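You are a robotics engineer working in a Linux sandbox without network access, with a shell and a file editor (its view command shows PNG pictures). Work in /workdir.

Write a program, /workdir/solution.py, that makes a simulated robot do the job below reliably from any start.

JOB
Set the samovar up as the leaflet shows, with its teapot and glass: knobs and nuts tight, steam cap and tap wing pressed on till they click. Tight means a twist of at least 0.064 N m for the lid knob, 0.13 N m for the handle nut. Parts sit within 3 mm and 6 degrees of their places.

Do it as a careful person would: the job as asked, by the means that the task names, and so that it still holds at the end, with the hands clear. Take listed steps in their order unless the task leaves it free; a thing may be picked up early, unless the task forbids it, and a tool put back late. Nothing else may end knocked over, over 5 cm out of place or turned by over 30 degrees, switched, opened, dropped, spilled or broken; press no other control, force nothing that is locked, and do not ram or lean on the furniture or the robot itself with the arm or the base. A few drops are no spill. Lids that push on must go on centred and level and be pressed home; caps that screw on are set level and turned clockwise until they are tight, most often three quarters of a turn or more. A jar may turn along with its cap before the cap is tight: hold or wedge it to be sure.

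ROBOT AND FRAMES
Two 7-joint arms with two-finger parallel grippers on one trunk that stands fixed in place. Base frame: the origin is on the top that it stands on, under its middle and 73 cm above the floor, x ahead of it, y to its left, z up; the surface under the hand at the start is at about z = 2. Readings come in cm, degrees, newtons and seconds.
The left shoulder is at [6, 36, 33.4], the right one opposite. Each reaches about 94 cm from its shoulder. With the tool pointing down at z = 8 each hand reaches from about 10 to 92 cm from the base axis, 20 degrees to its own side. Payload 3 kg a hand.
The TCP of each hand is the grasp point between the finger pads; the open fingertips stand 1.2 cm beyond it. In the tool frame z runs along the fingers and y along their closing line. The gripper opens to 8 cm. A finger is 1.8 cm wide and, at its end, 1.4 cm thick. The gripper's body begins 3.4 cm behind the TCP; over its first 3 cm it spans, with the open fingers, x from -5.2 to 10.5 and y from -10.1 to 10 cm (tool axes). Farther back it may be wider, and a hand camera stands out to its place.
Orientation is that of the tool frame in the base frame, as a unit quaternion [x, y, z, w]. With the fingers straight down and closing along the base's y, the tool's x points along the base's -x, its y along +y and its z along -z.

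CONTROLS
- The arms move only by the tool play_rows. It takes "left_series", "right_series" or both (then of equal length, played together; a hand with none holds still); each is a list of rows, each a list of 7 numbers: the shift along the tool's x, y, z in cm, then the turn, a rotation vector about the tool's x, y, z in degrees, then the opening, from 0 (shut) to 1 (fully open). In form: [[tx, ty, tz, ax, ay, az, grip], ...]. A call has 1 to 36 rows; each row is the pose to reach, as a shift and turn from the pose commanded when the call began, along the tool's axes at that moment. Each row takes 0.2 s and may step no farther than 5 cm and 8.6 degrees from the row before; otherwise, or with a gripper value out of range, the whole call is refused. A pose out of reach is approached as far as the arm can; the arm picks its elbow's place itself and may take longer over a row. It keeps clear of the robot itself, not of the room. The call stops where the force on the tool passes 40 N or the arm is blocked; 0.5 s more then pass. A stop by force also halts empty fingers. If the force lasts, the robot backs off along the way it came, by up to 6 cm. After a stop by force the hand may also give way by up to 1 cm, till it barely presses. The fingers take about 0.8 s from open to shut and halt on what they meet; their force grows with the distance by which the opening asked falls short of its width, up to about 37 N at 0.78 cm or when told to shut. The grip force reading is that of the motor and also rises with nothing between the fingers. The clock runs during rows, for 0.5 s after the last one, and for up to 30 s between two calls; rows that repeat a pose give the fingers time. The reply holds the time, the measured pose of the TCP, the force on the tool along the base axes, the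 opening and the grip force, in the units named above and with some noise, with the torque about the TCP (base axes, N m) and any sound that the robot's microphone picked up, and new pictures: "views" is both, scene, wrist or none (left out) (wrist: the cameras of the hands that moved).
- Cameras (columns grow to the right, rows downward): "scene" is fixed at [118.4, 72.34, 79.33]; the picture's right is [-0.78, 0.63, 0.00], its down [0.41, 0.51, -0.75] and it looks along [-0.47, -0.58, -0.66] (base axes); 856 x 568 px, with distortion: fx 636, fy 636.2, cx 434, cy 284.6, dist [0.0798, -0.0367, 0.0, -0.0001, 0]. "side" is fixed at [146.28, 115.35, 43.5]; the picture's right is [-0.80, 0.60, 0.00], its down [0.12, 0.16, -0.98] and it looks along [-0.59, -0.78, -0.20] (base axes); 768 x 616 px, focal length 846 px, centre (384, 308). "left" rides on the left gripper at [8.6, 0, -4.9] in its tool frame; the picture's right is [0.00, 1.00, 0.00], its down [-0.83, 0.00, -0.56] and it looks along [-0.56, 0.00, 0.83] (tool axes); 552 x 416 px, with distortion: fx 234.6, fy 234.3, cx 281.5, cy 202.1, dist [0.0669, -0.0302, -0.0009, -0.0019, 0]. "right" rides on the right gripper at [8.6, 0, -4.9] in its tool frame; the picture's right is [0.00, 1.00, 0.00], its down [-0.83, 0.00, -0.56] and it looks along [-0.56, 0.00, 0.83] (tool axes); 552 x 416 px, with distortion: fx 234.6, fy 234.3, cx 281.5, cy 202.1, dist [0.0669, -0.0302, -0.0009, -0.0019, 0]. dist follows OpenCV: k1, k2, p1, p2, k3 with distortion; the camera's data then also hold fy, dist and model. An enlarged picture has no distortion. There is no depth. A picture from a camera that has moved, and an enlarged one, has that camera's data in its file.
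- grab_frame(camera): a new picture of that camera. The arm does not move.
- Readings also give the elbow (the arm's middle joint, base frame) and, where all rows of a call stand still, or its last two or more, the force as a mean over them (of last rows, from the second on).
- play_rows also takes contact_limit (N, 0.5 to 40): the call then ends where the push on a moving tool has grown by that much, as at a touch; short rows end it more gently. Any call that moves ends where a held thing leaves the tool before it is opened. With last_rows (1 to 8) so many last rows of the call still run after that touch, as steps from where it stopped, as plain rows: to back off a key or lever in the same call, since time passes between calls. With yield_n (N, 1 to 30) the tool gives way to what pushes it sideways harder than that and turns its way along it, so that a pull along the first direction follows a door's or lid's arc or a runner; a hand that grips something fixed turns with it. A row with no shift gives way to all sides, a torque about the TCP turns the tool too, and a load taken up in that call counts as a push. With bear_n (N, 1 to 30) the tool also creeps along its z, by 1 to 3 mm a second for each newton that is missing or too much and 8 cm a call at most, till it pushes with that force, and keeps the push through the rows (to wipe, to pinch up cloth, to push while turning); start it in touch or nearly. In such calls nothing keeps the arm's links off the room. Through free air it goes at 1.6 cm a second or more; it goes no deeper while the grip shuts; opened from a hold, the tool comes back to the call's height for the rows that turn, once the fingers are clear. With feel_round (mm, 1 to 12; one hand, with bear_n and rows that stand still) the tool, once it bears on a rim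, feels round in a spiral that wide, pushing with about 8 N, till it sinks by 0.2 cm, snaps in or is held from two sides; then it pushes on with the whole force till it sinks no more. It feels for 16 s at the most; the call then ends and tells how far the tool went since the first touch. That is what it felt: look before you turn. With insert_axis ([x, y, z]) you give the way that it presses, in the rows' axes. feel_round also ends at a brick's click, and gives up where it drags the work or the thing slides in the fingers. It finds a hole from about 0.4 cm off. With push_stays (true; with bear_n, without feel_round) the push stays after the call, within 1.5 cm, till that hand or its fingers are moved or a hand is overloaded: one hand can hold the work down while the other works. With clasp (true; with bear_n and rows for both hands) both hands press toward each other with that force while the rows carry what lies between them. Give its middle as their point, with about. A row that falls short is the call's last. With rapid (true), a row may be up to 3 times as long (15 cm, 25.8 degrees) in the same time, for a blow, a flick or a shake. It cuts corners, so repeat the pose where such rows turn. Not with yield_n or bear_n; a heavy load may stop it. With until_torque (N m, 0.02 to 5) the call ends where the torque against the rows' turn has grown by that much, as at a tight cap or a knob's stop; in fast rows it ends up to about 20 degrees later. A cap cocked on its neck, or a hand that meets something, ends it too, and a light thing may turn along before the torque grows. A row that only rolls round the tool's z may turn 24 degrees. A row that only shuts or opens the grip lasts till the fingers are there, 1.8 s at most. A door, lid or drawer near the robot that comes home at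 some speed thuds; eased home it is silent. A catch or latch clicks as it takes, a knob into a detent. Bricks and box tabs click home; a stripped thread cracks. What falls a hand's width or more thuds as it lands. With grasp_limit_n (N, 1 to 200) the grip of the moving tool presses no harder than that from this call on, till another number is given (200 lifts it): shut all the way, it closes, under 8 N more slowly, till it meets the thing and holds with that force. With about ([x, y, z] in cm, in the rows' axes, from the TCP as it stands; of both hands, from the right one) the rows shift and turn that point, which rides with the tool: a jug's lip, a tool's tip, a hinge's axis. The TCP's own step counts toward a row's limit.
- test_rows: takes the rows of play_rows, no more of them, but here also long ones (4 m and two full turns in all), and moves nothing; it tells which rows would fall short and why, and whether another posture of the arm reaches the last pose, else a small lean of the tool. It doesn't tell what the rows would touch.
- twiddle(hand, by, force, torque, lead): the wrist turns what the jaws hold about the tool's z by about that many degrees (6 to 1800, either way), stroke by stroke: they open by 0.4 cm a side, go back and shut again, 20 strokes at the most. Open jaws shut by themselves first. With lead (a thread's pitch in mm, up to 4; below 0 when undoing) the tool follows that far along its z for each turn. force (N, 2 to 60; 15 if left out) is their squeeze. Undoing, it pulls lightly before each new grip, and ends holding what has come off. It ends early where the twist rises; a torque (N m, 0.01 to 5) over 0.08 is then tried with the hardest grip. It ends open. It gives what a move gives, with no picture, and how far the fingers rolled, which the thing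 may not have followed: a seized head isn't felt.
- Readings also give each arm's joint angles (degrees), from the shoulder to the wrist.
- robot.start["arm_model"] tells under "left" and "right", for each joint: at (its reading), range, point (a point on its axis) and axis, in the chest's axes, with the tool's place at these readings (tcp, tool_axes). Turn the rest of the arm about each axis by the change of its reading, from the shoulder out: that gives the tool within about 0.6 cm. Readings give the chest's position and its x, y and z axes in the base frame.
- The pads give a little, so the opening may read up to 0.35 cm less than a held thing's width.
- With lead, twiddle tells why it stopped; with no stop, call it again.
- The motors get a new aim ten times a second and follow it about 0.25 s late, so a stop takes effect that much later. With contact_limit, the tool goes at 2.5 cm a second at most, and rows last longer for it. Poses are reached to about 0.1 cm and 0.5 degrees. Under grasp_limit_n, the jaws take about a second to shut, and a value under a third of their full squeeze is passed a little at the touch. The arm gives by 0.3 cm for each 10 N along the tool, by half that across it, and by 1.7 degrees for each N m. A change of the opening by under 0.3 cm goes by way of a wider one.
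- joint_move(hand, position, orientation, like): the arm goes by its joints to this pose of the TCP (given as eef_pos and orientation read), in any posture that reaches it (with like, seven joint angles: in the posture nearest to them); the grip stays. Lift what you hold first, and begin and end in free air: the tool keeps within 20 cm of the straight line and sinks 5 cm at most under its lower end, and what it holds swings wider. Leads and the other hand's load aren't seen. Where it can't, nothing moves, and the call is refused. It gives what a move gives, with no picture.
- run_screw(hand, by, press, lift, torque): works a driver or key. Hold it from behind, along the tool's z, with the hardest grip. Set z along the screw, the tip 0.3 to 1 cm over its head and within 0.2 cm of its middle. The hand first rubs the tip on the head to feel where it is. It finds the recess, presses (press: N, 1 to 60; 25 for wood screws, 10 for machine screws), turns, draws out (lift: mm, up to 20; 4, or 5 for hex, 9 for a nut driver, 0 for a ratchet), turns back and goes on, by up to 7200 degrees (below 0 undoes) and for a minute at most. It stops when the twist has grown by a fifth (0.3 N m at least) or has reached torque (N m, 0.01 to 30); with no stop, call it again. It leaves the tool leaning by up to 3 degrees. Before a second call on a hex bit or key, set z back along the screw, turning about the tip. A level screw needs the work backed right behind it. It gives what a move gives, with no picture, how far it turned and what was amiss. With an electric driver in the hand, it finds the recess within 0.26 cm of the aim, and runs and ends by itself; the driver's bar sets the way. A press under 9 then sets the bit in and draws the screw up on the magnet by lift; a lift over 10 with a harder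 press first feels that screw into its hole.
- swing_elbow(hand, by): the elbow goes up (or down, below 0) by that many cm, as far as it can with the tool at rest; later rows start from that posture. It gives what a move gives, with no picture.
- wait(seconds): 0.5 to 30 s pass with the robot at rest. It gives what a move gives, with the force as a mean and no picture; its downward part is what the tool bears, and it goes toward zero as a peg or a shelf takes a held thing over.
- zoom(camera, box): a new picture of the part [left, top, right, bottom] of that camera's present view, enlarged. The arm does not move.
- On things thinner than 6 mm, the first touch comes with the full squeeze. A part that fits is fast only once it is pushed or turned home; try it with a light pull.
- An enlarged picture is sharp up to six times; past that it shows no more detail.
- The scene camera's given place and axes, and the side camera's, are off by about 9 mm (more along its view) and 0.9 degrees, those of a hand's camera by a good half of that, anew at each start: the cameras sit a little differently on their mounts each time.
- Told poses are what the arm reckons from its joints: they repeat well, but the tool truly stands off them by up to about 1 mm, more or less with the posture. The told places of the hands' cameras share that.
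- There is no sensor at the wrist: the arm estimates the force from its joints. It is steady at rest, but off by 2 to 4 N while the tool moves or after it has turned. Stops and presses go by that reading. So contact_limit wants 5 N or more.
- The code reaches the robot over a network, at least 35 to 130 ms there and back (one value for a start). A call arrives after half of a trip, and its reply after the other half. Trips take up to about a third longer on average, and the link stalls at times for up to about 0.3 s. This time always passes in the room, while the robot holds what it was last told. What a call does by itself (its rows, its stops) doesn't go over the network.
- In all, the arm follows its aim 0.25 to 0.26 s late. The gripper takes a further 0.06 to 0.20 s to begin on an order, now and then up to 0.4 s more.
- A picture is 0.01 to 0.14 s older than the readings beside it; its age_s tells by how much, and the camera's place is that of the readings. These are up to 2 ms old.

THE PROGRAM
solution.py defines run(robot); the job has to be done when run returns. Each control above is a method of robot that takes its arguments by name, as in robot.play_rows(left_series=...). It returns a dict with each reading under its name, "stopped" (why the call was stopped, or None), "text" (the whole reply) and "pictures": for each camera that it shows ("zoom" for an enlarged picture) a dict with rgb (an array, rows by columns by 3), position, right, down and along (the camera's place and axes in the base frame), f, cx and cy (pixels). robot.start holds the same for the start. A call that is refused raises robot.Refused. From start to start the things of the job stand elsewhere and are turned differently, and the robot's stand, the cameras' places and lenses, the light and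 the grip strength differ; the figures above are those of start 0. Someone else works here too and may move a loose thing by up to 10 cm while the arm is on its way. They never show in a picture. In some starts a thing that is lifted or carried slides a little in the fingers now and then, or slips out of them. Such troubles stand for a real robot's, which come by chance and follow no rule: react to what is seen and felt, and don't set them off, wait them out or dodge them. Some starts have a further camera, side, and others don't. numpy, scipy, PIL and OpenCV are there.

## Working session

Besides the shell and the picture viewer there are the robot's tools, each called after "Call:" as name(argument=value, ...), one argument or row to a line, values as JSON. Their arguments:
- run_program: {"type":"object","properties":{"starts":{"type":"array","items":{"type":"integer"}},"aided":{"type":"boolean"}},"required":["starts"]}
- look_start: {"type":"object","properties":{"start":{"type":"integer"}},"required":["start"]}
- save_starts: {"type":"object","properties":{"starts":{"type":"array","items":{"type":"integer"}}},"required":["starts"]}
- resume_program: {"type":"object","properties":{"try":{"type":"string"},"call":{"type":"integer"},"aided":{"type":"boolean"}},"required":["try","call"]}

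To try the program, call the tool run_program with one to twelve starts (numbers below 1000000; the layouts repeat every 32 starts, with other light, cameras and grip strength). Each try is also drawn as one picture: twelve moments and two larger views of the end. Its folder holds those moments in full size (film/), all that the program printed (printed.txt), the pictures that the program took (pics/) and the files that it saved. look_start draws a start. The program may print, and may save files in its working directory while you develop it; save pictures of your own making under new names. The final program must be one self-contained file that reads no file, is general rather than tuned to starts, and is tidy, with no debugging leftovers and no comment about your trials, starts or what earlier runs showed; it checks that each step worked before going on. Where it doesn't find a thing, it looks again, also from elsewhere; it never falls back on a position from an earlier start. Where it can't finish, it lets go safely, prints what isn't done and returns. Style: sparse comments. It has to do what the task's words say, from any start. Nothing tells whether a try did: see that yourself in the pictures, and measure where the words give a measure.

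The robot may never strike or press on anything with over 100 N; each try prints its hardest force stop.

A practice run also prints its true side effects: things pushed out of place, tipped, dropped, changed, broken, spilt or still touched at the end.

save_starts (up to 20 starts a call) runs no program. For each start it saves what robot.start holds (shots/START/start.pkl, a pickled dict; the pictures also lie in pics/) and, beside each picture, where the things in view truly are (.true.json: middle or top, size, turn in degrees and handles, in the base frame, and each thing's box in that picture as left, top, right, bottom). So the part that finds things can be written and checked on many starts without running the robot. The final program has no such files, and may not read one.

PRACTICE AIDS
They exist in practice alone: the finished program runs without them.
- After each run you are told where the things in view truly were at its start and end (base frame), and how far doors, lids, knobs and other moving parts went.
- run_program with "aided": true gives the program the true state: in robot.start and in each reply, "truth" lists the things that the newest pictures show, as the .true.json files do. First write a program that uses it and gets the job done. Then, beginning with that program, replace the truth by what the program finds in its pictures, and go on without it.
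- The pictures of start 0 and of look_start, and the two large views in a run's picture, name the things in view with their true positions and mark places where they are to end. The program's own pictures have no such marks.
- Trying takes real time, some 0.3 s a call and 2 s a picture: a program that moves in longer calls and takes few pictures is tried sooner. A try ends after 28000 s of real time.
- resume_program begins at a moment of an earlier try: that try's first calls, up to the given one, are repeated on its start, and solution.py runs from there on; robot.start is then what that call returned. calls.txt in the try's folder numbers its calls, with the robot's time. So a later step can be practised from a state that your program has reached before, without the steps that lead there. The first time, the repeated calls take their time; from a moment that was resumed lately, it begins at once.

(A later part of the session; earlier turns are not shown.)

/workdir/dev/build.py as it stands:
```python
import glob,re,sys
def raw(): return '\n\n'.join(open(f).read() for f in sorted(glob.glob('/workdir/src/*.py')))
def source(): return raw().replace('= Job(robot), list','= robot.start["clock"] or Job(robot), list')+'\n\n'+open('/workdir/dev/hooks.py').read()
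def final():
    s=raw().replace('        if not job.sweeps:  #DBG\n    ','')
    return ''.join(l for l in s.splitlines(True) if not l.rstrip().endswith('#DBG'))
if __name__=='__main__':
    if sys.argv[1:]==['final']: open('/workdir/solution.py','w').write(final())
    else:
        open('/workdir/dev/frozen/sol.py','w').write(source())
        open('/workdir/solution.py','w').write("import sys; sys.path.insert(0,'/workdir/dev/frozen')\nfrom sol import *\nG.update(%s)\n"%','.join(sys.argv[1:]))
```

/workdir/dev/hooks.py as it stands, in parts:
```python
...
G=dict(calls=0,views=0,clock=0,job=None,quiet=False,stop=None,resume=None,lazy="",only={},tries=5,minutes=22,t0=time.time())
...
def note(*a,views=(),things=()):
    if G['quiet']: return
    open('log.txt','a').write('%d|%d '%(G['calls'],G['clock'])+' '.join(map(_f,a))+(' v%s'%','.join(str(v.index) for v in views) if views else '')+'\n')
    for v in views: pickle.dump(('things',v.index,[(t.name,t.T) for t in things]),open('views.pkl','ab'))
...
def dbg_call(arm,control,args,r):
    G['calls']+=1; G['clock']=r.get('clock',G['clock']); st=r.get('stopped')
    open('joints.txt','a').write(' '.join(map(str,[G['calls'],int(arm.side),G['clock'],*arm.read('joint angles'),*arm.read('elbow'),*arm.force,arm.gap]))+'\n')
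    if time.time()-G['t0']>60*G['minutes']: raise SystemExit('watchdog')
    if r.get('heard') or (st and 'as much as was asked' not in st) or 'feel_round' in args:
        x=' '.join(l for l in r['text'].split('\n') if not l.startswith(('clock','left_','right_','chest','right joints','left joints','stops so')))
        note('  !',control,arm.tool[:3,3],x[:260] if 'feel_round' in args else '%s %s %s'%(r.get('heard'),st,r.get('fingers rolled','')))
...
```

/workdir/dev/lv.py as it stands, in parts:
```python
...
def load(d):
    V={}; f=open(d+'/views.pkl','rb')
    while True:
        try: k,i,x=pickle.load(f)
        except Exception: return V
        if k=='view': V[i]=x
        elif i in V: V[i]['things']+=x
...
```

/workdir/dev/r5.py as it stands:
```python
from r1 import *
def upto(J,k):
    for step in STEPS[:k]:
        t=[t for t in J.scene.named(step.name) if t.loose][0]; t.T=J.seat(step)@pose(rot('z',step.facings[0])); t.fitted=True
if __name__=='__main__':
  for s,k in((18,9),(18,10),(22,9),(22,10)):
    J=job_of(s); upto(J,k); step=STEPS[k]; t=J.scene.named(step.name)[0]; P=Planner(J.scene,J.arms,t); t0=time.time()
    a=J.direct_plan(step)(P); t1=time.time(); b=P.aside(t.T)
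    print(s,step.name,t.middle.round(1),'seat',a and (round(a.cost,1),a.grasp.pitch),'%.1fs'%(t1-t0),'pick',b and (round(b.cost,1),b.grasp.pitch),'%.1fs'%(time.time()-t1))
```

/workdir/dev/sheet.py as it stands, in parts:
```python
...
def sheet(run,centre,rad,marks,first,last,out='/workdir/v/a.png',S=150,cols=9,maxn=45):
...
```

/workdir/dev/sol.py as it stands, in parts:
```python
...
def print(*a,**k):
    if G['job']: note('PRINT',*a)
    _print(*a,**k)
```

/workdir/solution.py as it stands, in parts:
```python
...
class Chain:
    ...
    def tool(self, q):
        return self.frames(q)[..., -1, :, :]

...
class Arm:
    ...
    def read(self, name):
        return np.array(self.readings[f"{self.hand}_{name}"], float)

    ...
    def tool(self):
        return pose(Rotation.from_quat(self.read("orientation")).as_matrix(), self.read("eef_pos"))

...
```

```bash
cd /workdir; cat src/h_plan.py
```

```text
# ---------------------------------------------------------------- routes and grasps

def attitude(arm, tool):
    """A tool pose as position, turn about the upright (within the wrist's range) and lean."""
    lean = align(-UP, tool[:3, 2])
    middle = heading(tool[:3, 3] - 20 * tool[:3, 2] - arm.chain.shoulder) - 45 * arm.side
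    turn = heading((lean.T @ tool[:3, :3] @ DOWN)[:, 0])
    return np.r_[tool[:3, 3], middle + wrap(turn - middle), rotvec(lean)]


def from_attitude(a):
    return pose(Rotation.from_rotvec(a[..., 4:], degrees=True).as_matrix() @ rot("z", a[..., 3]) @ DOWN, a[..., :3])


def joint_line(a, b, step=22):
    return np.linspace(a, b, 2 + int(np.abs(b - a).max() / step))


def routes(arm, goal, posture, obstacles):
    """Ways to the goal over whatever stands between: how much room each lacks, a first leg, postures to take, a last leg."""
    chain, a, b = arm.chain, attitude(arm, arm.tool), attitude(arm, goal)
    t, ramp = np.linspace(0, 1, 2 + int(max(norm(b[:2] - a[:2]) / 1.5, norm(b[3:] - a[3:]) / 9))), np.linspace(0, 1, 6)
    inward = unit((chain.shoulder * [1, 0.5, 0] - (a[:3] + b[:3]) / 2) * [1, 1, 0])
    usual = 1.0 if len(t) < 10 else 2.5
    wanted = min(2.3, *obstacles.leeway(arm, np.array([arm.tool, goal]), np.array([arm.joints, posture]))) - 0.3
    alike = np.clip(obstacles.arm_gap(arm, posture) / 3, 0.4, 2)

    def lack(steps):
        q = np.vstack([joint_line(*pair, 6) for pair in zip(steps, steps[1:])])
        jump = np.abs(np.diff(steps, axis=0)).max() - 40
        return max(jump, wanted - obstacles.leeway(arm, chain.tool(q), q).min(), *(obstacles.headroom(arm, T, 0.6) for T in chain.tool(q)))

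    for margin, bow, extra in ((usual, 0, 0), (usual, 8, 0), (usual, 0, 7), (2, 18, 0), (2, 12, 10), (1, 0, 0), (1, 8, 16), (1, -8, 0), (6, 0, 0)):
        way = a + t[:, None] * (b - a)
        way[:, :3] += np.sin(np.pi * t)[:, None] * (bow * inward + extra * UP)
        floor = way[:, 2] + np.maximum([obstacles.headroom(arm, T, margin) for T in from_attitude(way)], 0)
        way[:, 2] = np.minimum(np.maximum.accumulate(floor), np.maximum.accumulate(floor[::-1])[::-1])
        top = from_attitude(way)
        tools = np.r_[between(arm.tool, top[0], ramp[:-1]), top, between(top[-1], goal, ramp[1:])]
        q = np.array([chain.follow(arm.joints, tools), chain.follow(posture, tools[::-1])[::-1]])
        misses = norm((chain.tool(q) - tools) @ [10, 0, 0, 1])
        before, after = np.maximum(wanted - obstacles.leeway(arm, tools, q), 0) + 0.3 * np.maximum(misses - 0.5, 0)
        before, after = np.maximum.accumulate(before), np.maximum.accumulate(after[::-1])[::-1]
        k = 5 + np.argmin((np.maximum(before, after) + norm(q[0] - q[1]) / 1000)[5:-5])
        if norm(np.subtract(*chain.spheres(q[:, k])[0])).max() < alike:
            yield max(before[-6], after[k]), [], [], tools
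            continue
        steps = [chain.follow(like, tools[[k, k, k]])[-1] for like in joint_line(*q[:, k])]
        yield max(before[k], after[k], lack(steps)), tools[:k + 1], steps[1:], tools[k + 1:]
        for i, j in ((5 + len(t) // 4, -6 - len(t) // 4), (5, -6)):
            steps = joint_line(q[0, i], q[1, j])
            yield max(before[i], after[j], lack(steps)) + 0.1, tools[:i + 1], steps[1:], tools[j + 1:]


# For each part, the bands that may be held, the best first: the width between the pads, the height on the axis,
# and how far beyond the TCP that point may lie. The body is held by the ring on its tray.
HOLDS = {
    "body": [(5.44, 1.88, (0,)), (5.44, 2.17, (0,))],
    "tube": [(3.8, 13.5, (0.3, 0.7)), (3.8, 11, (0.3,)), (3.8, 7.5, (0.3,))],
    "lid": [(4.8, 2.3, (0.55, 0.85))],
    "cap": [(1.7, 0.85, (0.6, 0.9, 1.1))],
    "knob": [(1.9, 1.6, (0.6, 0.9, 1.05))],
    "grip": [(2.34, 2.1, (0.3, 0.7, 0.9))],
    "nut": [(1.86, 0.9, (0.55, 0.9, 1.05))],
    "spindle": [(1.9, 2.85, (0.6, 0.9, 1.05))],
    "wing": [(3.1, 2.55, (0.2, 0.6)), (0.5, 2.4, (0.2, 0.6)), (1.9, 0.8, (0.6, 0.9, 1.05))],
    "crown": [(5.8, 3.35, (0.3, 0.7)), (4.86, 0.9, (0.3, 0.7))],
    "teapot": [(5.2, 6.55, (0.7, 1.0))],
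    "strainer": [(5.2, 4.22, (0.65,)), (4.14, 2.2, (0.3,)), (4.14, 1, (0.3,))],
    "potlid": [(1.4, 2.35, (0.45, 0.8)), (5, 0.75, (0.6, 0.9))],
    "holder": [(4.2, 2.4, (0.3, 0.7, 1.0)), (4.2, 1, (0.3,))],
    "glass": [(4.4, 7, (0.3, 0.7)), (3.55, 1.5, (0.3, 0.7))],
}


class Grasp:
    """A tool pose in the part's frame that closes across its axis and leans from it by the pitch."""

    def __init__(self, tool, width, pitch, cost, rough=False):
        self.tool, self.width, self.pitch, self.cost, self.rough = tool, width, pitch, cost, rough
        self.opening = min(width + 1.4, 8.0)


def grasps(name, T, pitches, bands=9):
    side = np.cross(UP, T[:3, 2]) @ T[:3, :3]
    axis, found = (*RING, 0) if name == "body" else (0, 0, 0), []
    for rank, (width, height, depths) in enumerate(HOLDS[name][:bands]):
        turns = np.arange(0, 360, 10) + (heading(side) if tilt(T) > 45 else 0)
        if name == "wing" and rank < 2:
            turns = np.array([0, 180]) + 90 * rank
        offsets = (0, -0.4, 0.4) if tilt(T) > 45 and SHAPES[name].height < 2.5 else (0,)
        for (k, depth), pitch, offset in itertools.product(enumerate(depths), pitches, offsets):
            tools = backed(pose(rot("z", turns) @ DOWN @ rot("y", pitch), UP * (height + offset) + axis), depth)
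            found += [Grasp(tool, width, pitch, 1.2 * rank + 0.5 * k + abs(pitch) / 25 + 4 * abs(offset)) for tool in tools]
    return found


def pinches(thing):
    """Rough grasps from every side, good enough to draw a thing out of a tight spot."""
    found = []
    for turn, lean, across, depth in itertools.product(range(0, 360, 6), range(-56, 57, 7), (0, -0.6, 0.6), (0.3, 0.85)):
        tool = pose(rot("z", turn) @ DOWN @ rot("y", lean), thing.middle) @ pose(p=(across, 0, -depth))
        x, y, z = apply(inv(tool), thing.cloud).T
        width = 2 * np.abs(y[(np.abs(x) < 1.1) & (z < 1.4)]).max(initial=0)
        if 0 < width < 7:
            found.append(Grasp(inv(thing.T) @ tool, width, lean, abs(lean) / 25 + 2 * abs(across) + depth + width / 2, True))
    return found


Plan = collections.namedtuple("Plan", "cost thing arm grasp goal final")


def cheapest(plans):
    return min(filter(None, plans), key=lambda plan: plan.cost, default=None)


def remembered(method):
    """Keeps a planner's answers for arguments that are all but the same."""
    @functools.wraps(method)
    def recall(self, *arguments):
        key = method, *((a.round(2) + 0).tobytes() if isinstance(a, np.ndarray) else a for a in arguments)
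            self.known[key] = method(self, *arguments)
    return recall


class Planner:
    """Picks the arm, the grasp and the goal that leave the most room for moving one thing."""

    def __init__(self, scene, arms, thing, *ignored):
        self.scene, self.arms, self.thing = scene, arms, thing
        self.obstacles = scene.obstacles(thing, *ignored)
        self.known = {}

    @remembered
    def hand_cost(self, tool, opening, way_in):
        obstacles, boxes = self.obstacles, hand_boxes(opening, way_in)
        gap = obstacles.hand_gap(tool, boxes) if obstacles.above_ground(tool, boxes) > 0.05 else 0
        if gap < 0.1 or obstacles.rise(backed(tool, way_in), hand_boxes(opening), 0.05) > 0:
            return np.inf
        return 0.4 / min(gap, 1.5)

    @remembered
    def cost(self, arm, tool, opening, way_in):
        """How awkward it is to come straight down, and then so far along the fingers, to this pose."""
        cost = self.hand_cost(tool, opening, way_in)
        if np.isfinite(cost):
            cost += self.obstacles.posture(arm, tool)[1]
        if np.isfinite(cost) and way_in:
            cost += 0.3 * self.obstacles.posture(arm, shifted(backed(tool, way_in), UP))[1]
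        for hand, failed in self.scene.mishaps:
            change = inv(failed) @ tool
            cost += (hand == arm.hand) * 2 * np.exp(-norm(np.r_[change[:3, 3] / 3, rotvec(change[:3, :3]) / 40]) ** 2)
        return cost

    @remembered
    def fits(self, tool, width):
        return box_gap(apply(inv(tool), self.thing.shape.cloud), hand_boxes(width + 0.5, 6, 1.1)) > 0.08

    def delivery(self, arm, grasp, goals, turn=0.0, bound=np.inf, extra=None):
        """The cheapest of the (penalty, pose) goals for a grasp, as its cost and pose."""
        best = (bound, None)
        for penalty, goal in goals(grasp):
            if penalty + 0.25 < best[0]:
                tool = goal @ grasp.tool
                cost = penalty + self.cost(arm, tool, grasp.width + 0.8, 0 if extra else 4)
                if cost < best[0]:
                    cost += abs(attitude(arm, tool)[3] - turn) / 900 + (extra(self, arm, tool) if extra else 0)
                    best = min(best, (cost, goal), key=lambda option: option[0])
        return best

    def best(self, T, choices, goals, bound, extra=None):
        """The cheapest plan that takes the thing from pose T to one of the goals."""
        tools, best = T @ np.array([g.tool for g in choices]), None
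        able = np.flatnonzero(self.obstacles.above_ground(tools, hand_boxes(1)) > 0)
        ranked = [(choices[i].cost + strain, arm, choices[i]) for arm in self.arms if len(able)
                  for i, strain in zip(able, arm.chain.solve(tools[able])[1]) if np.isfinite(strain)]
        for least, arm, grasp in sorted(ranked, key=lambda r: r[0]):
            if least + 0.6 > bound:
                break
            tool = T @ grasp.tool
            taking = grasp.cost + self.cost(arm, tool, grasp.opening, 6)
            if taking + 0.3 < bound and self.fits(grasp.tool, grasp.width):
                turn = attitude(arm, tool)[3]
                taking += abs(turn - attitude(arm, arm.tool)[3]) / 900
                cost, goal = self.delivery(arm, grasp, goals, turn, bound - taking, extra)
                if goal is not None:
                    best = Plan(taking + cost, self.thing, arm, grasp, goal, bool(extra))
                    bound = 0.96 * best.cost
        return best

    def spots(self):
        return self.scene.free_spots(self.thing, (self.thing.middle + self.scene.named("body")[0].middle) / 2)

    def rests(self, grasp, banned=()):
        """Goals on free spots: upright, or so nearly that the thing stands up by itself, or else lying."""
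        shape = self.thing.shape
        tipping = np.degrees(np.arctan2(shape.foot, 0.6 * shape.height))
        for slant, penalty in ((0, 0), (6, 1), (12, 2), (18, 4), (90, 9), (100, 10), (180, 18)):
            lean = grasp.pitch - np.copysign(slant, grasp.pitch)
            if abs(lean) <= 65 and not 0.6 * tipping < slant < 90:
                Rs = rot("z", np.arange(0, 360, 45.0)) @ DOWN @ rot("y", lean) @ grasp.tool[:3, :3].T
                offsets = Rs @ shape.middle * [1, 1, 0] + UP * (shape.cloud @ Rs[0, 2]).min()
                for rank, spot in enumerate(self.spots):
                    for goal in pose(Rs, spot - offsets):
                        shunned = sum(3 * np.exp(-norm((goal - T)[:3] * [1, 1, 1, 0.2]).sum() / 2) for T in banned)
                        yield penalty + 0.3 * rank + (slant > 45) * (1 + goal[0, 2]) + shunned, goal

    def aside(self, T, banned=()):
        """The cheapest plan that takes the thing from pose T to a free spot."""
        ends = [T, T @ self.thing.shape.flip][:1 + (self.thing.name in REVERSIBLE and tilt(T) > 45)]
        plans = []
        for end in ends:
            pitches = [p for p in np.arange(-180, 181, 7.5) if abs(abs(p) - tilt(end)) < 55]
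            plan = self.best(end, grasps(self.thing.name, end, pitches), functools.partial(self.rests, banned=banned), 40)
            if plan:
                grasp = Grasp(inv(T) @ end @ plan.grasp.tool, plan.grasp.width, plan.grasp.pitch, 0)
                plans.append(plan._replace(grasp=grasp, goal=plan.goal @ inv(end) @ T))
        return cheapest(plans)

    def drawing_out(self):
        """The cheapest plan that takes the thing as it lies to a free spot."""
        thing = self.thing
        turns = pose(rot("z", np.arange(0, 360, 45.0))) @ shifted(thing.T, -np.r_[thing.middle[:2], thing.cloud[:, 2].min()])
        goals = [(0.3 * rank + 1 + goal[0, 2], goal) for rank, spot in enumerate(self.spots) for goal in shifted(turns, spot)]
        return self.best(thing.T, pinches(thing), lambda grasp: goals, 40)

    def towards(self, T, direct, stages=2):
        """The first move of a series that takes the thing from pose T to its seat by way of so many free spots at most."""
        plan, banned = direct(self, T) if tilt(T) < 25 else None, []
        while stages and len(banned) < 2 + 2 * stages and not (self.thing.fast or plan and plan.cost < 6):
            first = self.aside(T, banned)
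            if not first or plan and first.cost + 2 > plan.cost:
                break
            rested = Thing(self.thing.name, first.goal)
            self.scene.drop(rested)
            then = self.towards(rested.T, direct, (stages - 1) * (rested.tilt > 25))
            if then:
                return cheapest([plan, first._replace(cost=first.cost + then.cost + 1)])
            banned.append(first.goal)
        return plan

    @remembered
    def swing(self, arm, tool):
        """How far the opened hand can roll back and forth about a screwed part."""
        turns = np.arange(-140, 141, 5.0)
        tools = tool @ pose(rot("z", turns))
        q, strain = arm.chain.solve(tools)
        ends = []
        for way in (-1, 1):
            i = middle = len(turns) // 2
            while 0 < i < 2 * middle and strain[i + way] < strain[middle] + 0.4 and np.abs(q[i + way] - q[i]).max() < 60:
                if self.hand_cost(tools[i + way], 2.95, 0) > 1.3:
                    break
                i += way
            ends.append(turns[i])
        return ends
```

```bash
cd /workdir; python - <<'EOF'
import json,glob
f=glob.glob('shots/7/**/*scene*.true.json',recursive=True); print(f)
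d=json.load(open(f[0])); 
print(type(d)); 
L=d if isinstance(d,list) else d.get('things',d)
for t in (L if isinstance(L,list) else L.items()): print(str(t)[:230])
EOF
ls runs/038_start6151/pics | sed -n 1,6p; cat dev/r7.py; cat dev/lg dev/sm dev/lc
```

```text
['shots/7/pics/000_scene.true.json']
<class 'dict'>
{'name': 'samovar body', 'centre': [56.6, 2.5, 10.4], 'size': [22.4, 26.0, 16.8], 'yaw': -85.0, 'tilt': 0, 'foot_top_z': [2.0, 18.8], 'box': [407, 187, 556, 325]}
{'name': 'fire tube', 'centre': [66.8, -33.3, 10.3], 'size': [3.8, 3.8, 15.0], 'yaw': 37.0, 'tilt': 0, 'foot_top_z': [2.8, 17.8], 'box': [341, 130, 365, 197]}
{'name': 'samovar lid', 'centre': [52.7, -18.2, 3.9], 'size': [12.0, 11.7, 2.8], 'yaw': 4.0, 'tilt': 5, 'foot_top_z': [1.7, 6.0], 'box': [417, 188, 465, 220]}
{'name': 'handle grip', 'centre': [74.3, -12.1, 4.0], 'size': [2.2, 2.2, 4.0], 'yaw': -7.0, 'tilt': 0, 'foot_top_z': [2.0, 6.0], 'box': [363, 243, 375, 264]}
{'name': 'handle grip', 'centre': [83.9, -44.9, 4.0], 'size': [2.2, 2.2, 4.0], 'yaw': 141.0, 'tilt': 0, 'foot_top_z': [2.0, 6.0], 'box': [260, 175, 272, 194]}
{'name': 'samovar crown', 'centre': [52.6, 24.2, 4.5], 'size': [5.8, 5.8, 3.8], 'yaw': -49.0, 'tilt': 17, 'foot_top_z': [1.5, 7.6], 'box': [552, 308, 589, 344]}
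{'name': 'tap spindle', 'centre': [79.9, 43.2, 4.1], 'size': [1.9, 1.9, 4.1], 'yaw': 56.0, 'tilt': 0, 'foot_top_z': [2.0, 6.1], 'box': [503, 480, 517, 501]}
{'name': 'small teapot', 'centre': [55.8, 35.8, 6.3], 'size': [13.4, 8.0, 7.0], 'yaw': -21.0, 'tilt': 0, 'foot_top_z': [2.8, 9.8], 'box': [564, 347, 646, 400]}
{'name': 'tea strainer', 'centre': [68.3, 46.7, 4.2], 'size': [5.2, 5.2, 4.4], 'yaw': 10.0, 'tilt': 0, 'foot_top_z': [2.0, 6.4], 'box': [571, 447, 610, 490]}
{'name': 'small teapot lid', 'centre': [77.0, 15.2, 3.6], 'size': [5.0, 5.0, 3.1], 'yaw': -11.0, 'tilt': 0, 'foot_top_z': [2.0, 5.1], 'box': [413, 342, 441, 366]}
{'name': 'glass holder', 'centre': [85.4, 8.8, 3.8], 'size': [6.4, 4.3, 3.5], 'yaw': -92.0, 'tilt': 0, 'foot_top_z': [2.0, 5.6], 'box': [356, 329, 382, 366]}
{'name': 'waisted tea glass', 'centre': [71.9, 31.3, 6.4], 'size': [4.4, 4.4, 7.2], 'yaw': -72.0, 'tilt': 0, 'foot_top_z': [2.8, 10.0], 'box': [494, 371, 523, 418]}
{'name': 'lid knob', 'centre': [57.8, -32.6, 4.0], 'size': [1.9, 1.9, 2.4], 'yaw': 51.0, 'tilt': 0, 'foot_top_z': [2.8, 5.2], 'box': [388, 172, 397, 184]}
{'name': 'handle nut', 'centre': [74.7, -46.5, 2.9], 'size': [1.9, 1.9, 1.8], 'yaw': -75.0, 'tilt': 0, 'foot_top_z': [2.0, 3.8], 'box': [298, 169, 307, 179]}
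{'name': 'lid knob', 'centre': [75.4, -18.7, 4.0], 'size': [1.9, 1.9, 2.4], 'yaw': 45.0, 'tilt': 0, 'foot_top_z': [2.8, 5.2], 'box': [345, 231, 355, 243]}
{'name': 'handle nut', 'centre': [87.5, -37.6, 2.9], 'size': [1.9, 1.9, 1.8], 'yaw': 102.0, 'tilt': 87, 'foot_top_z': [1.6, 4.2], 'box': [258, 206, 269, 216]}
000_left.json
000_left.png
000_right.json
000_right.png
000_scene.json
000_scene.png
from r5 import *
def put(a,q,gap):
    q=np.array(q,float); T=a.chain.tool(q); h=a.hand
    a.readings[h+'_joint angles']=q; a.readings[h+'_eef_pos']=T[:3,3]; a.readings[h+'_orientation']=Rotation.from_matrix(T[:3,:3]).as_quat(); a.readings[h+'_finger_gap']=gap
#!/bin/bash
# lg START [FROM_STEP [TO_STEP]]
d=$(ls -d /workdir/runs/*_start$1 | tail -1)
if [ -n "$2" ]; then sed -n "/STEP $2 /,/STEP ${3:-99} /p" $d/log.txt; else cat $d/log.txt; fi | grep -v '! joint_move.*None None' | sed 's/-0\.00/0/g; s/ 0\.00/ 0/g; s/stopped in row//; s/; the commanded.*//; s/the force on the tool changed by as much as was asked/touch/' | cut -c1-${W:-200}
#!/bin/bash
# summary of the latest run of each start
for s in "$@"; do echo "--$s"; /workdir/dev/lg $s | grep -E "PRINT|stage|fault|short|replan|slid|END|feel|thud|SCENE" | grep -v "fault 0.10" | sed -E 's/SCENE peg mat.*LACKS/SURVEY LACKS/; s/ cpu [0-9.]+$//; s/PLAN //' | cut -c1-${W:-150}; done
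#!/bin/bash
# log lines between two call numbers
/workdir/dev/lg $1 | awk -F'|' -v a=$2 -v b=$3 '$1>=a && $1<=b' | sed -E 's/ cpu [0-9.]+$//' | cut -c1-${W:-135}
```

```bash
cd /workdir/dev; python - <<'EOF'
from sheet import sheet
sheet('/workdir/runs/038_start6151',(61.6,2.9,19.5),13,[(62.0,-1.7,21.35),(61.2,7.5,21.35),(57.2,2.5,20.45)],400,640,S=230,cols=6,maxn=30)
EOF
```

```text
2
```

View /workdir/v/a.png

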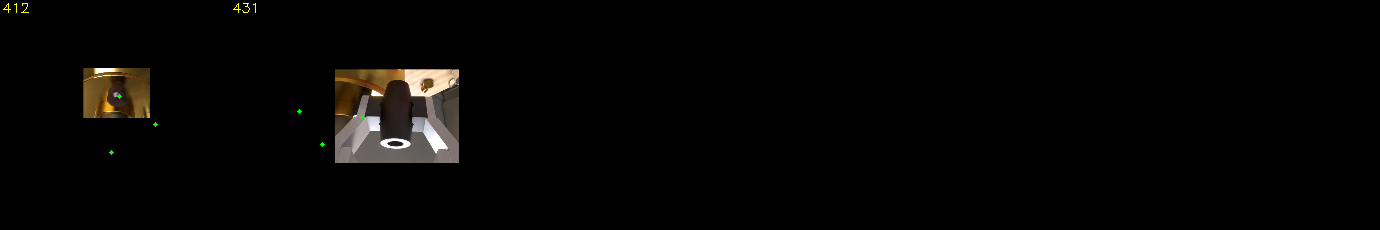

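```bash
cd /workdir/dev; python - <<'EOF'
s=open('hooks.py').read()
s=s.replace("""    if time.time()-G['t0']>60*G['minutes']""","""    if r.get('truth'):
        try:
            tr=r['truth']; tr=tr.get('things',tr) if isinstance(tr,dict) else tr
            for t in tr:
                if t['name'] in ('samovar lid','samovar body'):
                    v=(t['yaw'],t['tilt'],*np.round(t['centre']))
                    if G.get(t['name'])!=v: G[t['name']]=v; note('TRUTH',t['name'],t['yaw'],t['tilt'],t['centre'],control,arm.hand,arm.tool[:3,3])
        except Exception as e: note('TRUTH?',repr(e),str(r['truth'])[:200])
    if time.time()-G['t0']>60*G['minutes']""")
open('hooks.py','w').write(s)
EOF
python build.py tries=16 minutes=40 stop=9; cat ../solution.py
```

```text
import sys; sys.path.insert(0,'/workdir/dev/frozen')
from sol import *
G.update(tries=16,minutes=40,stop=9)
```

Call:
run_program(
  starts=[6151,39],
  aided=true,
)

```text
start 6151: the program crashed; ended at 1389 s after 833 calls; force stops 0; side effects: none; picture: runs/039_start6151/film.png
truly, at the start (base frame, cm): samovar body middle [56.6, 2.5, 10.4], turned -85.0 degrees; fire tube middle [66.8, -33.3, 10.3], turned 37.0 degrees; samovar lid middle [52.7, -18.2, 3.9], turned 4.0 degrees; handle grip middle [74.3, -12.1, 4.0], turned -7.0 degrees; handle grip middle [83.9, -44.9, 4.0], turned 141.0 degrees; samovar crown middle [52.6, 24.2, 4.5], turned -49.0 degrees; tap spindle middle [79.9, 43.2, 4.1], turned 56.0 degrees; small teapot middle [55.8, 35.8, 6.3], turned -21.0 degrees; tea strainer middle [68.3, 46.7, 4.2], turned 10.0 degrees; small teapot lid middle [77.0, 15.2, 3.6], turned -11.0 degrees; glass holder middle [85.4, 8.8, 3.8], turned -92.0 degrees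; waisted tea glass middle [71.9, 31.3, 6.4], turned -72.0 degrees; lid knob middle [57.8, -32.6, 4.0], turned 51.0 degrees; handle nut middle [74.7, -46.5, 2.9], turned -75.0 degrees; lid knob middle [75.4, -18.7, 4.0], turned 45.0 degrees; handle nut middle [87.5, -37.6, 2.9], turned 102.0 degrees
truly, at the end (base frame, cm): samovar body middle [58.4, 1.8, 10.4], turned -95.0 degrees; fire tube middle [63.4, 1.3, 15.3], turned 20.0 degrees; samovar lid middle [63.4, 1.4, 19.2], turned -95.0 degrees; handle grip middle [50.1, -15.8, 4.0], turned -177.0 degrees; handle grip middle [64.3, 11.5, 15.8], turned 127.0 degrees; samovar crown middle [52.6, 24.2, 4.5], turned -49.0 degrees; tap spindle middle [79.9, 43.2, 4.1], turned 56.0 degrees; small teapot middle [55.8, 35.8, 6.3], turned -21.0 degrees; tea strainer middle [68.3, 46.7, 4.2], turned 10.0 degrees; small teapot lid middle [77.0, 15.2, 3.6], turned -11.0 degrees; glass holder middle [85.4, 8.8, 3.8], turned -92.0 degrees; waisted tea glass middle [71.9, 31.3, 6.4], turned -72.0 degrees; lid knob middle [63.9, 6.0, 20.2], turned 145.0 degrees; handle nut middle [74.7, -46.5, 2.9], turned -75.0 degrees; lid knob middle [63.0, -3.2, 20.2], turned 37.0 degrees; handle nut middle [87.5, -37.6, 2.9], turned 102.0 degrees
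the grip slipped out of the fingers; looking again
the grip is not where it was; looking again
the grip does not go onto the body; looking again
the grip does not go onto the body; looking again
the grip does not go onto the body; looking again
the grip does not go onto the body; looking again
the grip slipped out of the fingers; looking again
the grip does not go onto the body; looking again
the body is not where it was; looking again
watchdog

start 39: the program crashed; ended at 793 s after 419 calls; force stops 0; side effects: none; picture: runs/039_start39/film.png
truly, at the start (base frame, cm): samovar body middle [56.6, 2.5, 10.4], turned -85.0 degrees; fire tube middle [66.8, -33.3, 10.3], turned 37.0 degrees; samovar lid middle [52.7, -18.2, 3.9], turned 4.0 degrees; handle grip middle [74.3, -12.2, 4.0], turned -7.0 degrees; handle grip middle [83.9, -44.9, 4.0], turned 141.0 degrees; samovar crown middle [52.6, 24.2, 4.5], turned -49.0 degrees; tap spindle middle [79.9, 43.2, 4.1], turned 56.0 degrees; small teapot middle [55.9, 35.8, 6.3], turned -21.0 degrees; tea strainer middle [68.3, 46.6, 4.2], turned 10.0 degrees; small teapot lid middle [77.0, 15.2, 3.6], turned -11.0 degrees; glass holder middle [85.4, 8.7, 3.8], turned -92.0 degrees; waisted tea glass middle [71.9, 31.3, 6.4], turned -72.0 degrees; lid knob middle [57.8, -32.6, 4.0], turned 50.0 degrees; handle nut middle [74.7, -46.5, 2.9], turned -75.0 degrees; lid knob middle [75.4, -18.7, 4.0], turned 45.0 degrees; handle nut middle [87.5, -37.6, 2.9], turned 102.0 degrees
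truly, at the end (base frame, cm): samovar body middle [56.6, 2.5, 10.4], turned -85.0 degrees; fire tube middle [61.7, 3.0, 15.3], turned 33.0 degrees; samovar lid middle [61.5, 3.0, 19.2], turned -84.0 degrees; handle grip middle [60.6, 13.1, 15.8], turned 57.0 degrees; handle grip middle [62.6, -7.1, 15.8], turned -102.0 degrees; samovar crown middle [52.6, 24.2, 4.5], turned -49.0 degrees; tap spindle middle [79.9, 43.2, 4.1], turned 56.0 degrees; small teapot middle [55.9, 35.8, 6.3], turned -21.0 degrees; tea strainer middle [68.3, 46.6, 4.2], turned 10.0 degrees; small teapot lid middle [77.0, 15.2, 3.6], turned -11.0 degrees; glass holder middle [85.4, 8.7, 3.8], turned -92.0 degrees; waisted tea glass middle [71.9, 31.3, 6.4], turned -72.0 degrees; lid knob middle [61.1, 7.5, 20.2], turned 157.0 degrees; handle nut middle [60.6, 13.1, 18.7], turned -66.0 degrees; lid knob middle [62.0, -1.6, 20.2], turned 50.0 degrees; handle nut middle [62.5, -7.2, 18.7], turned -149.0 degrees
stop
```

```bash
cd /workdir; W=170 dev/lg 6151 5 | head -120
```

```text
256|414 ==== STEP 5 grip
256|414 PLAN grip seat right cost 1.31 pitch 12 w 2.34 yaw 0 65 cpu 51
264|429 measure grip [0.13 0.06 0.17 0 0 0] at [74.35 -12.12 2.17] tilt 0.22 sup [0.73 0.70] [280, 279, 280] v79,80
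267|434 took [-0.02 0.02 -0.05 0.38 0.06 -0.31] gap -0.18 f [0.70 -1.00 1.50]
269|438   ! play_rows [70.23 -4.55 21.83] None  8 (right hand): the held thing left the tool
269|438 PRINT the grip slipped out of the fingers; looking again
284|464 SCENE grip 101 (75,-15) t91 LACKS [] cpu 53.98
284|464 PLAN grip seat right cost 1.43 pitch -6 w 2.34 yaw -59 -44 cpu 54
290|473 measure grip [0.07 0.25 0.18 0 0 0] at [83.84 -44.78 2.18] tilt 0.23 sup [0.82 0.79] [276, 277, 276] v85,86
293|478 took [0.07 -0.02 -0.13 -0.23 -0.36 -0.13] gap -0.29 f [-0.30 1.20 -1.30]
298|487 mate body [0.07 -0.05 -0.01] -0.17 sup 0.49 v87,88
299|487 hold 0 [-0.05 0 -0.08 -0.11 -0.14 0] gap 2.05 sup 0.88 v89
302|497 lower [0.03 0.06 0.21 0.04 -0.11 -0.23] f [-0.30 -0.80 0.40] gap 2.05 True
303|498 lower [-0.02 0.01 0.21 -0.24 0.12 0.16] f [-1.00 0.40 0.30] gap 2.05 True
307|502 TRUTH samovar body -96.00 0 [58.4, 1.7, 10.4] play_rows right [65.06 8.01 23.76]
307|502 TRUTH samovar lid -95.00 0 [63.5, 1.4, 19.2] play_rows right [65.06 8.01 23.76]
308|502 measure grip [-0.02 0.04 0.20 0 0 0] at [60.55 13.15 14.00] tilt 0.58 sup [0.79 0.08] [69, 74, 69] v90,91
308|502 PLAN grip seat left cost 1.26 pitch 0 w 2.34 yaw 65 65 cpu 58
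318|518 measure grip [0 0.09 0.04 2.98 -1.15 0.01] at [60.55 13.21 13.84] tilt 3.19 sup [0.04 0.06] [0, 0, 0] v92,93
318|518 PRINT the grip is not where it was; looking again
328|540 SCENE  LACKS ['grip'] cpu 60.46
388|597 SCENE peg mat 0 (69,-29), cup mat 0 (69,29), body 56 (63,1), grip 50 (90,-46) t85 LACKS [] cpu 84.73
388|597 PLAN grip stage [66.00 -22.67 6.80] t180 right cost 6.20 pitch 60 w 2.34 yaw 114 -45 cpu 87
395|632 measure grip [0.18 -0.08 -0.04 0.53 -0.42 0] at [76.29 -16.65 3.17] tilt 89.94 sup [0.70 0.68] [244, 243, 244] v134,135
398|637 took [0.06 0.05 0.02 -0.25 0.09 -0.39] gap -0.34 f [-0.40 2.10 1.80]
404|650 lower [0.00 -0.02 -0.24 0 -0.06 -0.06] f [0.00 -0.90 0.90] gap 2.00 True
405|651 lower [0.01 -0.03 -0.24 0 -0.06 -0.06] f [-0.60 0.30 0.40] gap 2.00 True
407|654 PLAN grip seat right cost 1.03 pitch 0 w 2.34 yaw -54 114 cpu 89
413|662 measure grip [0.03 0.02 0.14 0 0 0] at [66.03 -22.68 2.94] tilt 0.14 sup [0.56 0.85] [267, 266, 267] v136,137
416|667 took [-0.01 0.05 0.02 -0.26 0 0.03] gap -0.22 f [0.70 -1.50 -0.30]
424|680 mate body [0.08 -0.07 0] 0.07 sup 0.41 v138,139
425|680 hold -0.03 [-0.01 0 -0.01 -0.18 0.21 0] gap 2.12 sup 0.71 v140
428|686 lower [-0.06 -0.02 4.15 0.29 -0.09 -0.12] f [-1.00 -0.30 -0.10] gap 2.09 True
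429|687 lower [-0.03 0 4.15 0.29 -0.09 -0.12] f [0.10 0.80 1.00] gap 2.09 True
430|693   ! play_rows [64.41 11.46 20.32] the right tool went since the first touch: [0.05, 0.09, -0.01]  2 (right hand): it sank and bears again, or is held from two sid
431|695 lower [-0.01 0 4.15 0.42 0.09 -0.28] f [1.00 -1.00 0.10] gap 2.05 True
436|700 mate body [0.03 0.01 0] 0.02 sup 0.40 v141,142
437|700 hold 0.02 [-0.02 0 -0.04 -0.04 -0.23 0] gap 2.05 sup 0.73 v143
440|706 lower [-0.06 0.05 4.20 -0.07 -0.23 -0.14] f [-0.20 1.30 1.30] gap 2.05 True
441|707 lower [-0.06 0.04 4.20 0.06 -0.05 -0.14] f [0.10 -2.20 1.20] gap 2.05 True
442|713   ! play_rows [64.39 11.50 20.30] the right tool went since the first touch: [-0.02, 0.18, 0.01]  2 (right hand): it sank and bears again, or is held from two sid
443|715 lower [0.00 0 4.17 0.55 0.02 -0.14] f [0.00 -1.10 0.30] gap 2.05 True
448|720 mate body [0 -0.07 0] 0.06 sup 0.42 v144,145
449|720 hold 0.02 [0 0 0 0.05 0.03 0] gap 2.05 sup 0.71 v146
452|726 lower [-0.02 0 4.18 0.12 0.27 0.06] f [0.40 1.30 0.50] gap 2.05 True
453|727 lower [-0.02 0 4.18 0.12 0.27 0.06] f [-0.40 -0.50 0.80] gap 2.05 True
454|733   ! play_rows [64.45 11.49 20.33] the right tool went since the first touch: [0.04, 0.18, 0.01]  2 (right hand): it sank and bears again, or is held from two side
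455|734 lower [0.00 0.01 4.20 0.53 0.24 -0.20] f [0.20 0 0.70] gap 2.02 True
456|736 PRINT the grip does not go onto the body; looking again
462|750 lower [-0.02 0.01 0.16 0.09 -0.21 -0.34] f [-1.60 0 0.90] gap 2.02 True
463|752 lower [-0.01 0.02 0.15 0.16 -0.06 -0.11] f [0.20 -0.60 0.50] gap 2.02 True
475|772 SCENE  LACKS [] cpu 94.73
475|772 PLAN grip seat right cost 1.29 pitch 0 w 2.34 yaw 29 224 cpu 96
479|779 measure grip [0.10 -0.06 0.15 0 0 0] at [64.97 -22.68 2.95] tilt 1.35 sup [0.54 0.73] [273, 268, 272] v151,152
482|784 took [0.00 -0.04 -0.01 0.22 0.06 -0.36] gap -0.18 f [0.50 0.70 0.90]
490|798 mate body [-0.05 0.04 0.01] 0.05 sup 0.43 v153,154
491|798 hold -0.02 [0.00 0 0 0.25 0.26 0] gap 2.16 sup 0.67 v155
494|804 lower [-0.04 -0.02 4.18 0.12 -0.35 -0.31] f [-1.10 0.50 -0.90] gap 2.16 True
495|805 lower [-0.02 0.01 4.18 -0.10 0.06 -0.31] f [-0.50 -0.40 0.80] gap 2.16 True
496|811   ! play_rows [64.35 11.52 20.37] the right tool went since the first touch: [0.03, 0.16, 0.0]  2 (right hand): it sank and bears again, or is held from two sides
497|813 lower [0.02 0.02 4.16 -0.08 -0.45 -0.31] f [0.40 0 1.10] gap 2.14 True
502|819 mate body [0.01 0.01 0.04] -0.05 sup 0.39 v156,157
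503|819 hold -0.03 [0 0 0 -0.05 0.13 0] gap 2.14 sup 0.67 v158
506|825 lower [-0.05 -0.02 4.17 -0.13 0.17 -0.16] f [0.90 1.70 0.50] gap 2.14 True
507|826 lower [-0.06 -0.01 4.17 -0.13 0.17 -0.16] f [-1.30 0.10 1.70] gap 2.14 True
508|832   ! play_rows [64.38 11.54 20.37] the right tool went since the first touch: [0.08, 0.18, 0.0]  2 (right hand): it sank and bears again, or is held from two sides
509|834 lower [0.01 0 4.16 0.24 -0.54 -0.16] f [0.50 0.40 0.80] gap 2.14 True
514|839 mate body [0.02 0.02 0.07] -0.04 sup 0.39 v159,160
515|839 hold -0.03 [-0.01 0 -0.02 0.02 -0.57 0] gap 2.14 sup 0.67 v161
518|845 lower [-0.01 -0.12 4.17 0.09 0.07 -0.02] f [0.40 -1.60 0.80] gap 2.12 True
519|847 lower [-0.09 -0.04 4.18 0.09 0.07 -0.02] f [-0.30 -0.10 0.50] gap 2.12 True
520|852   ! play_rows [64.31 11.46 20.35] the right tool went since the first touch: [0.03, 0.03, -0.02]  2 (right hand): it sank and bears again, or is held from two sid
521|854 lower [0.00 0 4.16 -0.15 -0.45 -0.02] f [-0.50 -0.40 0] gap 2.05 True
522|856 PRINT the grip does not go onto the body; looking again
529|873 lower [0.03 -0.03 0.07 0.06 0.07 -0.23] f [1.00 0.40 1.00] gap 2.05 True
539|891 SCENE  LACKS [] cpu 102.84
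539|891 PLAN grip seat left cost 1.31 pitch -6 w 2.34 yaw -180 -135 cpu 105
551|913 measure grip [0.01 -0.06 0.05 0 0 0] at [49.88 -15.80 2.05] tilt 0.45 sup [0.70 0.73] [244, 245, 244] v166,167
554|918 took [0.00 0.06 -0.02 -0.03 -0.19 -0.01] gap -0.29 f [-2.40 0 -1.40]
561|927 mate body [0.07 -0.01 0] -0.17 sup 0.39 v168,169
562|927 hold -0.03 [0 0 0 0.01 0.03 0] gap 2.05 sup 0.65 v170
565|934 lower [0.02 -0.04 4.05 -0.06 -0.40 0.06] f [-1.80 0.80 -0.90] gap 2.05 True
566|935 lower [0.01 -0.05 4.05 -0.06 -0.40 0.06] f [0.10 0.30 0.30] gap 2.05 True
567|940   ! play_rows [64.28 11.41 20.24] the left tool went since the first touch: [-0.21, 0.09, 0.01]  2 (left hand): it sank and bears again, or is held from two sides
568|941 lower [0.00 0 4.03 -0.77 -0.26 0.24] f [-0.20 0 0.90] gap 2.05 True
573|947 mate body [-0.01 -0.02 0.01] 0.05 sup 0.37 v171,172
574|947 hold -0.03 [0.00 0 0 0 0.01 0] gap 2.05 sup 0.65 v173
577|953 lower [-0.03 0.01 4.04 0.10 -0.46 0.15] f [-1.00 -1.00 0.70] gap 2.05 True
578|954 lower [-0.05 0 4.04 0.10 -0.46 0.15] f [0.20 -0.20 -0.50] gap 2.05 True
579|960   ! play_rows [64.27 11.38 20.26] the left tool went since the first touch: [-0.15, 0.08, 0.01]  2 (left hand): it sank and bears again, or is held from two sides
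580|961 lower [-0.01 -0.01 4.04 -0.59 0.10 0.05] f [0.20 0.80 0.30] gap 2.05 True
585|967 mate body [0.01 0.01 0.01] -0.04 sup 0.39 v174,175
586|967 hold -0.04 [0.00 0 0 0.02 -0.02 0] gap 2.05 sup 0.67 v176
589|973 lower [-0.04 -0.03 4.03 -0.10 -0.30 -0.05] f [-1.90 1.20 0.10] gap 2.05 True
590|974 lower [-0.03 -0.01 4.03 -0.10 -0.30 -0.05] f [0.10 0.20 0.30] gap 2.05 True
591|980   ! play_rows [64.27 11.39 20.26] the left tool went since the first touch: [-0.17, 0.07, 0.01]  2 (left hand): it sank and bears again, or is held from two sides
592|981 lower [0.00 -0.01 4.04 -1.02 -0.01 0] f [-0.30 -0.20 1.00] gap 2.05 True
593|983 PRINT the grip does not go onto the body; looking again
599|997 lower [0.02 -0.05 0.04 0.09 -0.10 0.22] f [-0.20 0 4.90] gap 2.05 False
616|1028 SCENE  LACKS [] cpu 113.13
616|1028 PLAN grip seat left cost 1.29 pitch 6 w 2.34 yaw 0 44 cpu 116
624|1043 measure grip [0.07 -0.03 0.07 0 0 0] at [50.06 -15.67 2.07] tilt 0.17 sup [0.67 0.73] [216, 215, 216] v181,182
627|1049 took [0.02 0.15 -0.01 -0.23 -0.16 -0.15] gap -0.29 f [0.00 1.00 1.20]
634|1058 mate body [-0.01 0.08 0] -0.15 sup 0.48 v183,184
635|1058 hold 0.04 [0 0 -0.01 -0.55 -0.20 0] gap 2.05 sup 0.73 v185
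638|1064 lower [0.01 -0.05 4.08 0.28 0.23 0.06] f [-1.60 0.70 0.30] gap 2.05 True
639|1066 lower [0 -0.05 4.07 0.03 0.23 0.11] f [0.20 0.10 0.60] gap 2.05 True
640|1071   ! play_rows [64.29 11.38 20.28] the left tool went since the first touch: [-0.21, -0.02, 0.01]  2 (left hand): it sank and bears again, or is held from two sid
641|1072 lower [0.01 0 4.08 -0.51 -0.20 0.33] f [0.00 -0.30 0.70] gap 2.05 True
646|1078 mate body [-0.02 -0.02 0] -0.03 sup 0.47 v186,187
647|1078 hold 0.04 [0 0 0 -0.08 -0.06 0] gap 2.05 sup 0.73 v188
650|1084 lower [0.00 0.01 4.07 -0.22 0.14 -0.27] f [2.00 -0.30 0.60] gap 2.05 True
651|1086 lower [0.01 -0.03 4.07 -0.22 0.14 -0.27] f [-0.70 -0.40 0] gap 2.05 True
652|1091 TRUTH samovar body -95.00 0 [58.4, 1.8, 10.4] play_rows left [64.23 11.43 20.29]
652|1091   ! play_rows [64.23 11.43 20.29] the left tool went since the first touch: [-0.19, 0.01, 0.01]  2 (left hand): it sank and bears again, or is held from two side
653|1092 lower [0.00 -0.03 4.09 -1.09 0.06 -0.13] f [0.90 0.80 0.10] gap 2.05 True
658|1098 mate body [-0.01 0.04 0] -0.07 sup 0.43 v189,190
659|1098 hold 0.04 [0 0 0 0.04 -0.01 0] gap 2.05 sup 0.72 v191
662|1104 lower [0.05 -0.03 4.06 0.01 -0.10 -0.11] f [-2.20 -0.30 0.40] gap 2.05 True
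663|1105 lower [0.01 -0.05 4.06 -0.15 -0.05 -0.10] f [-0.10 0.90 -0.10] gap 2.05 True
```

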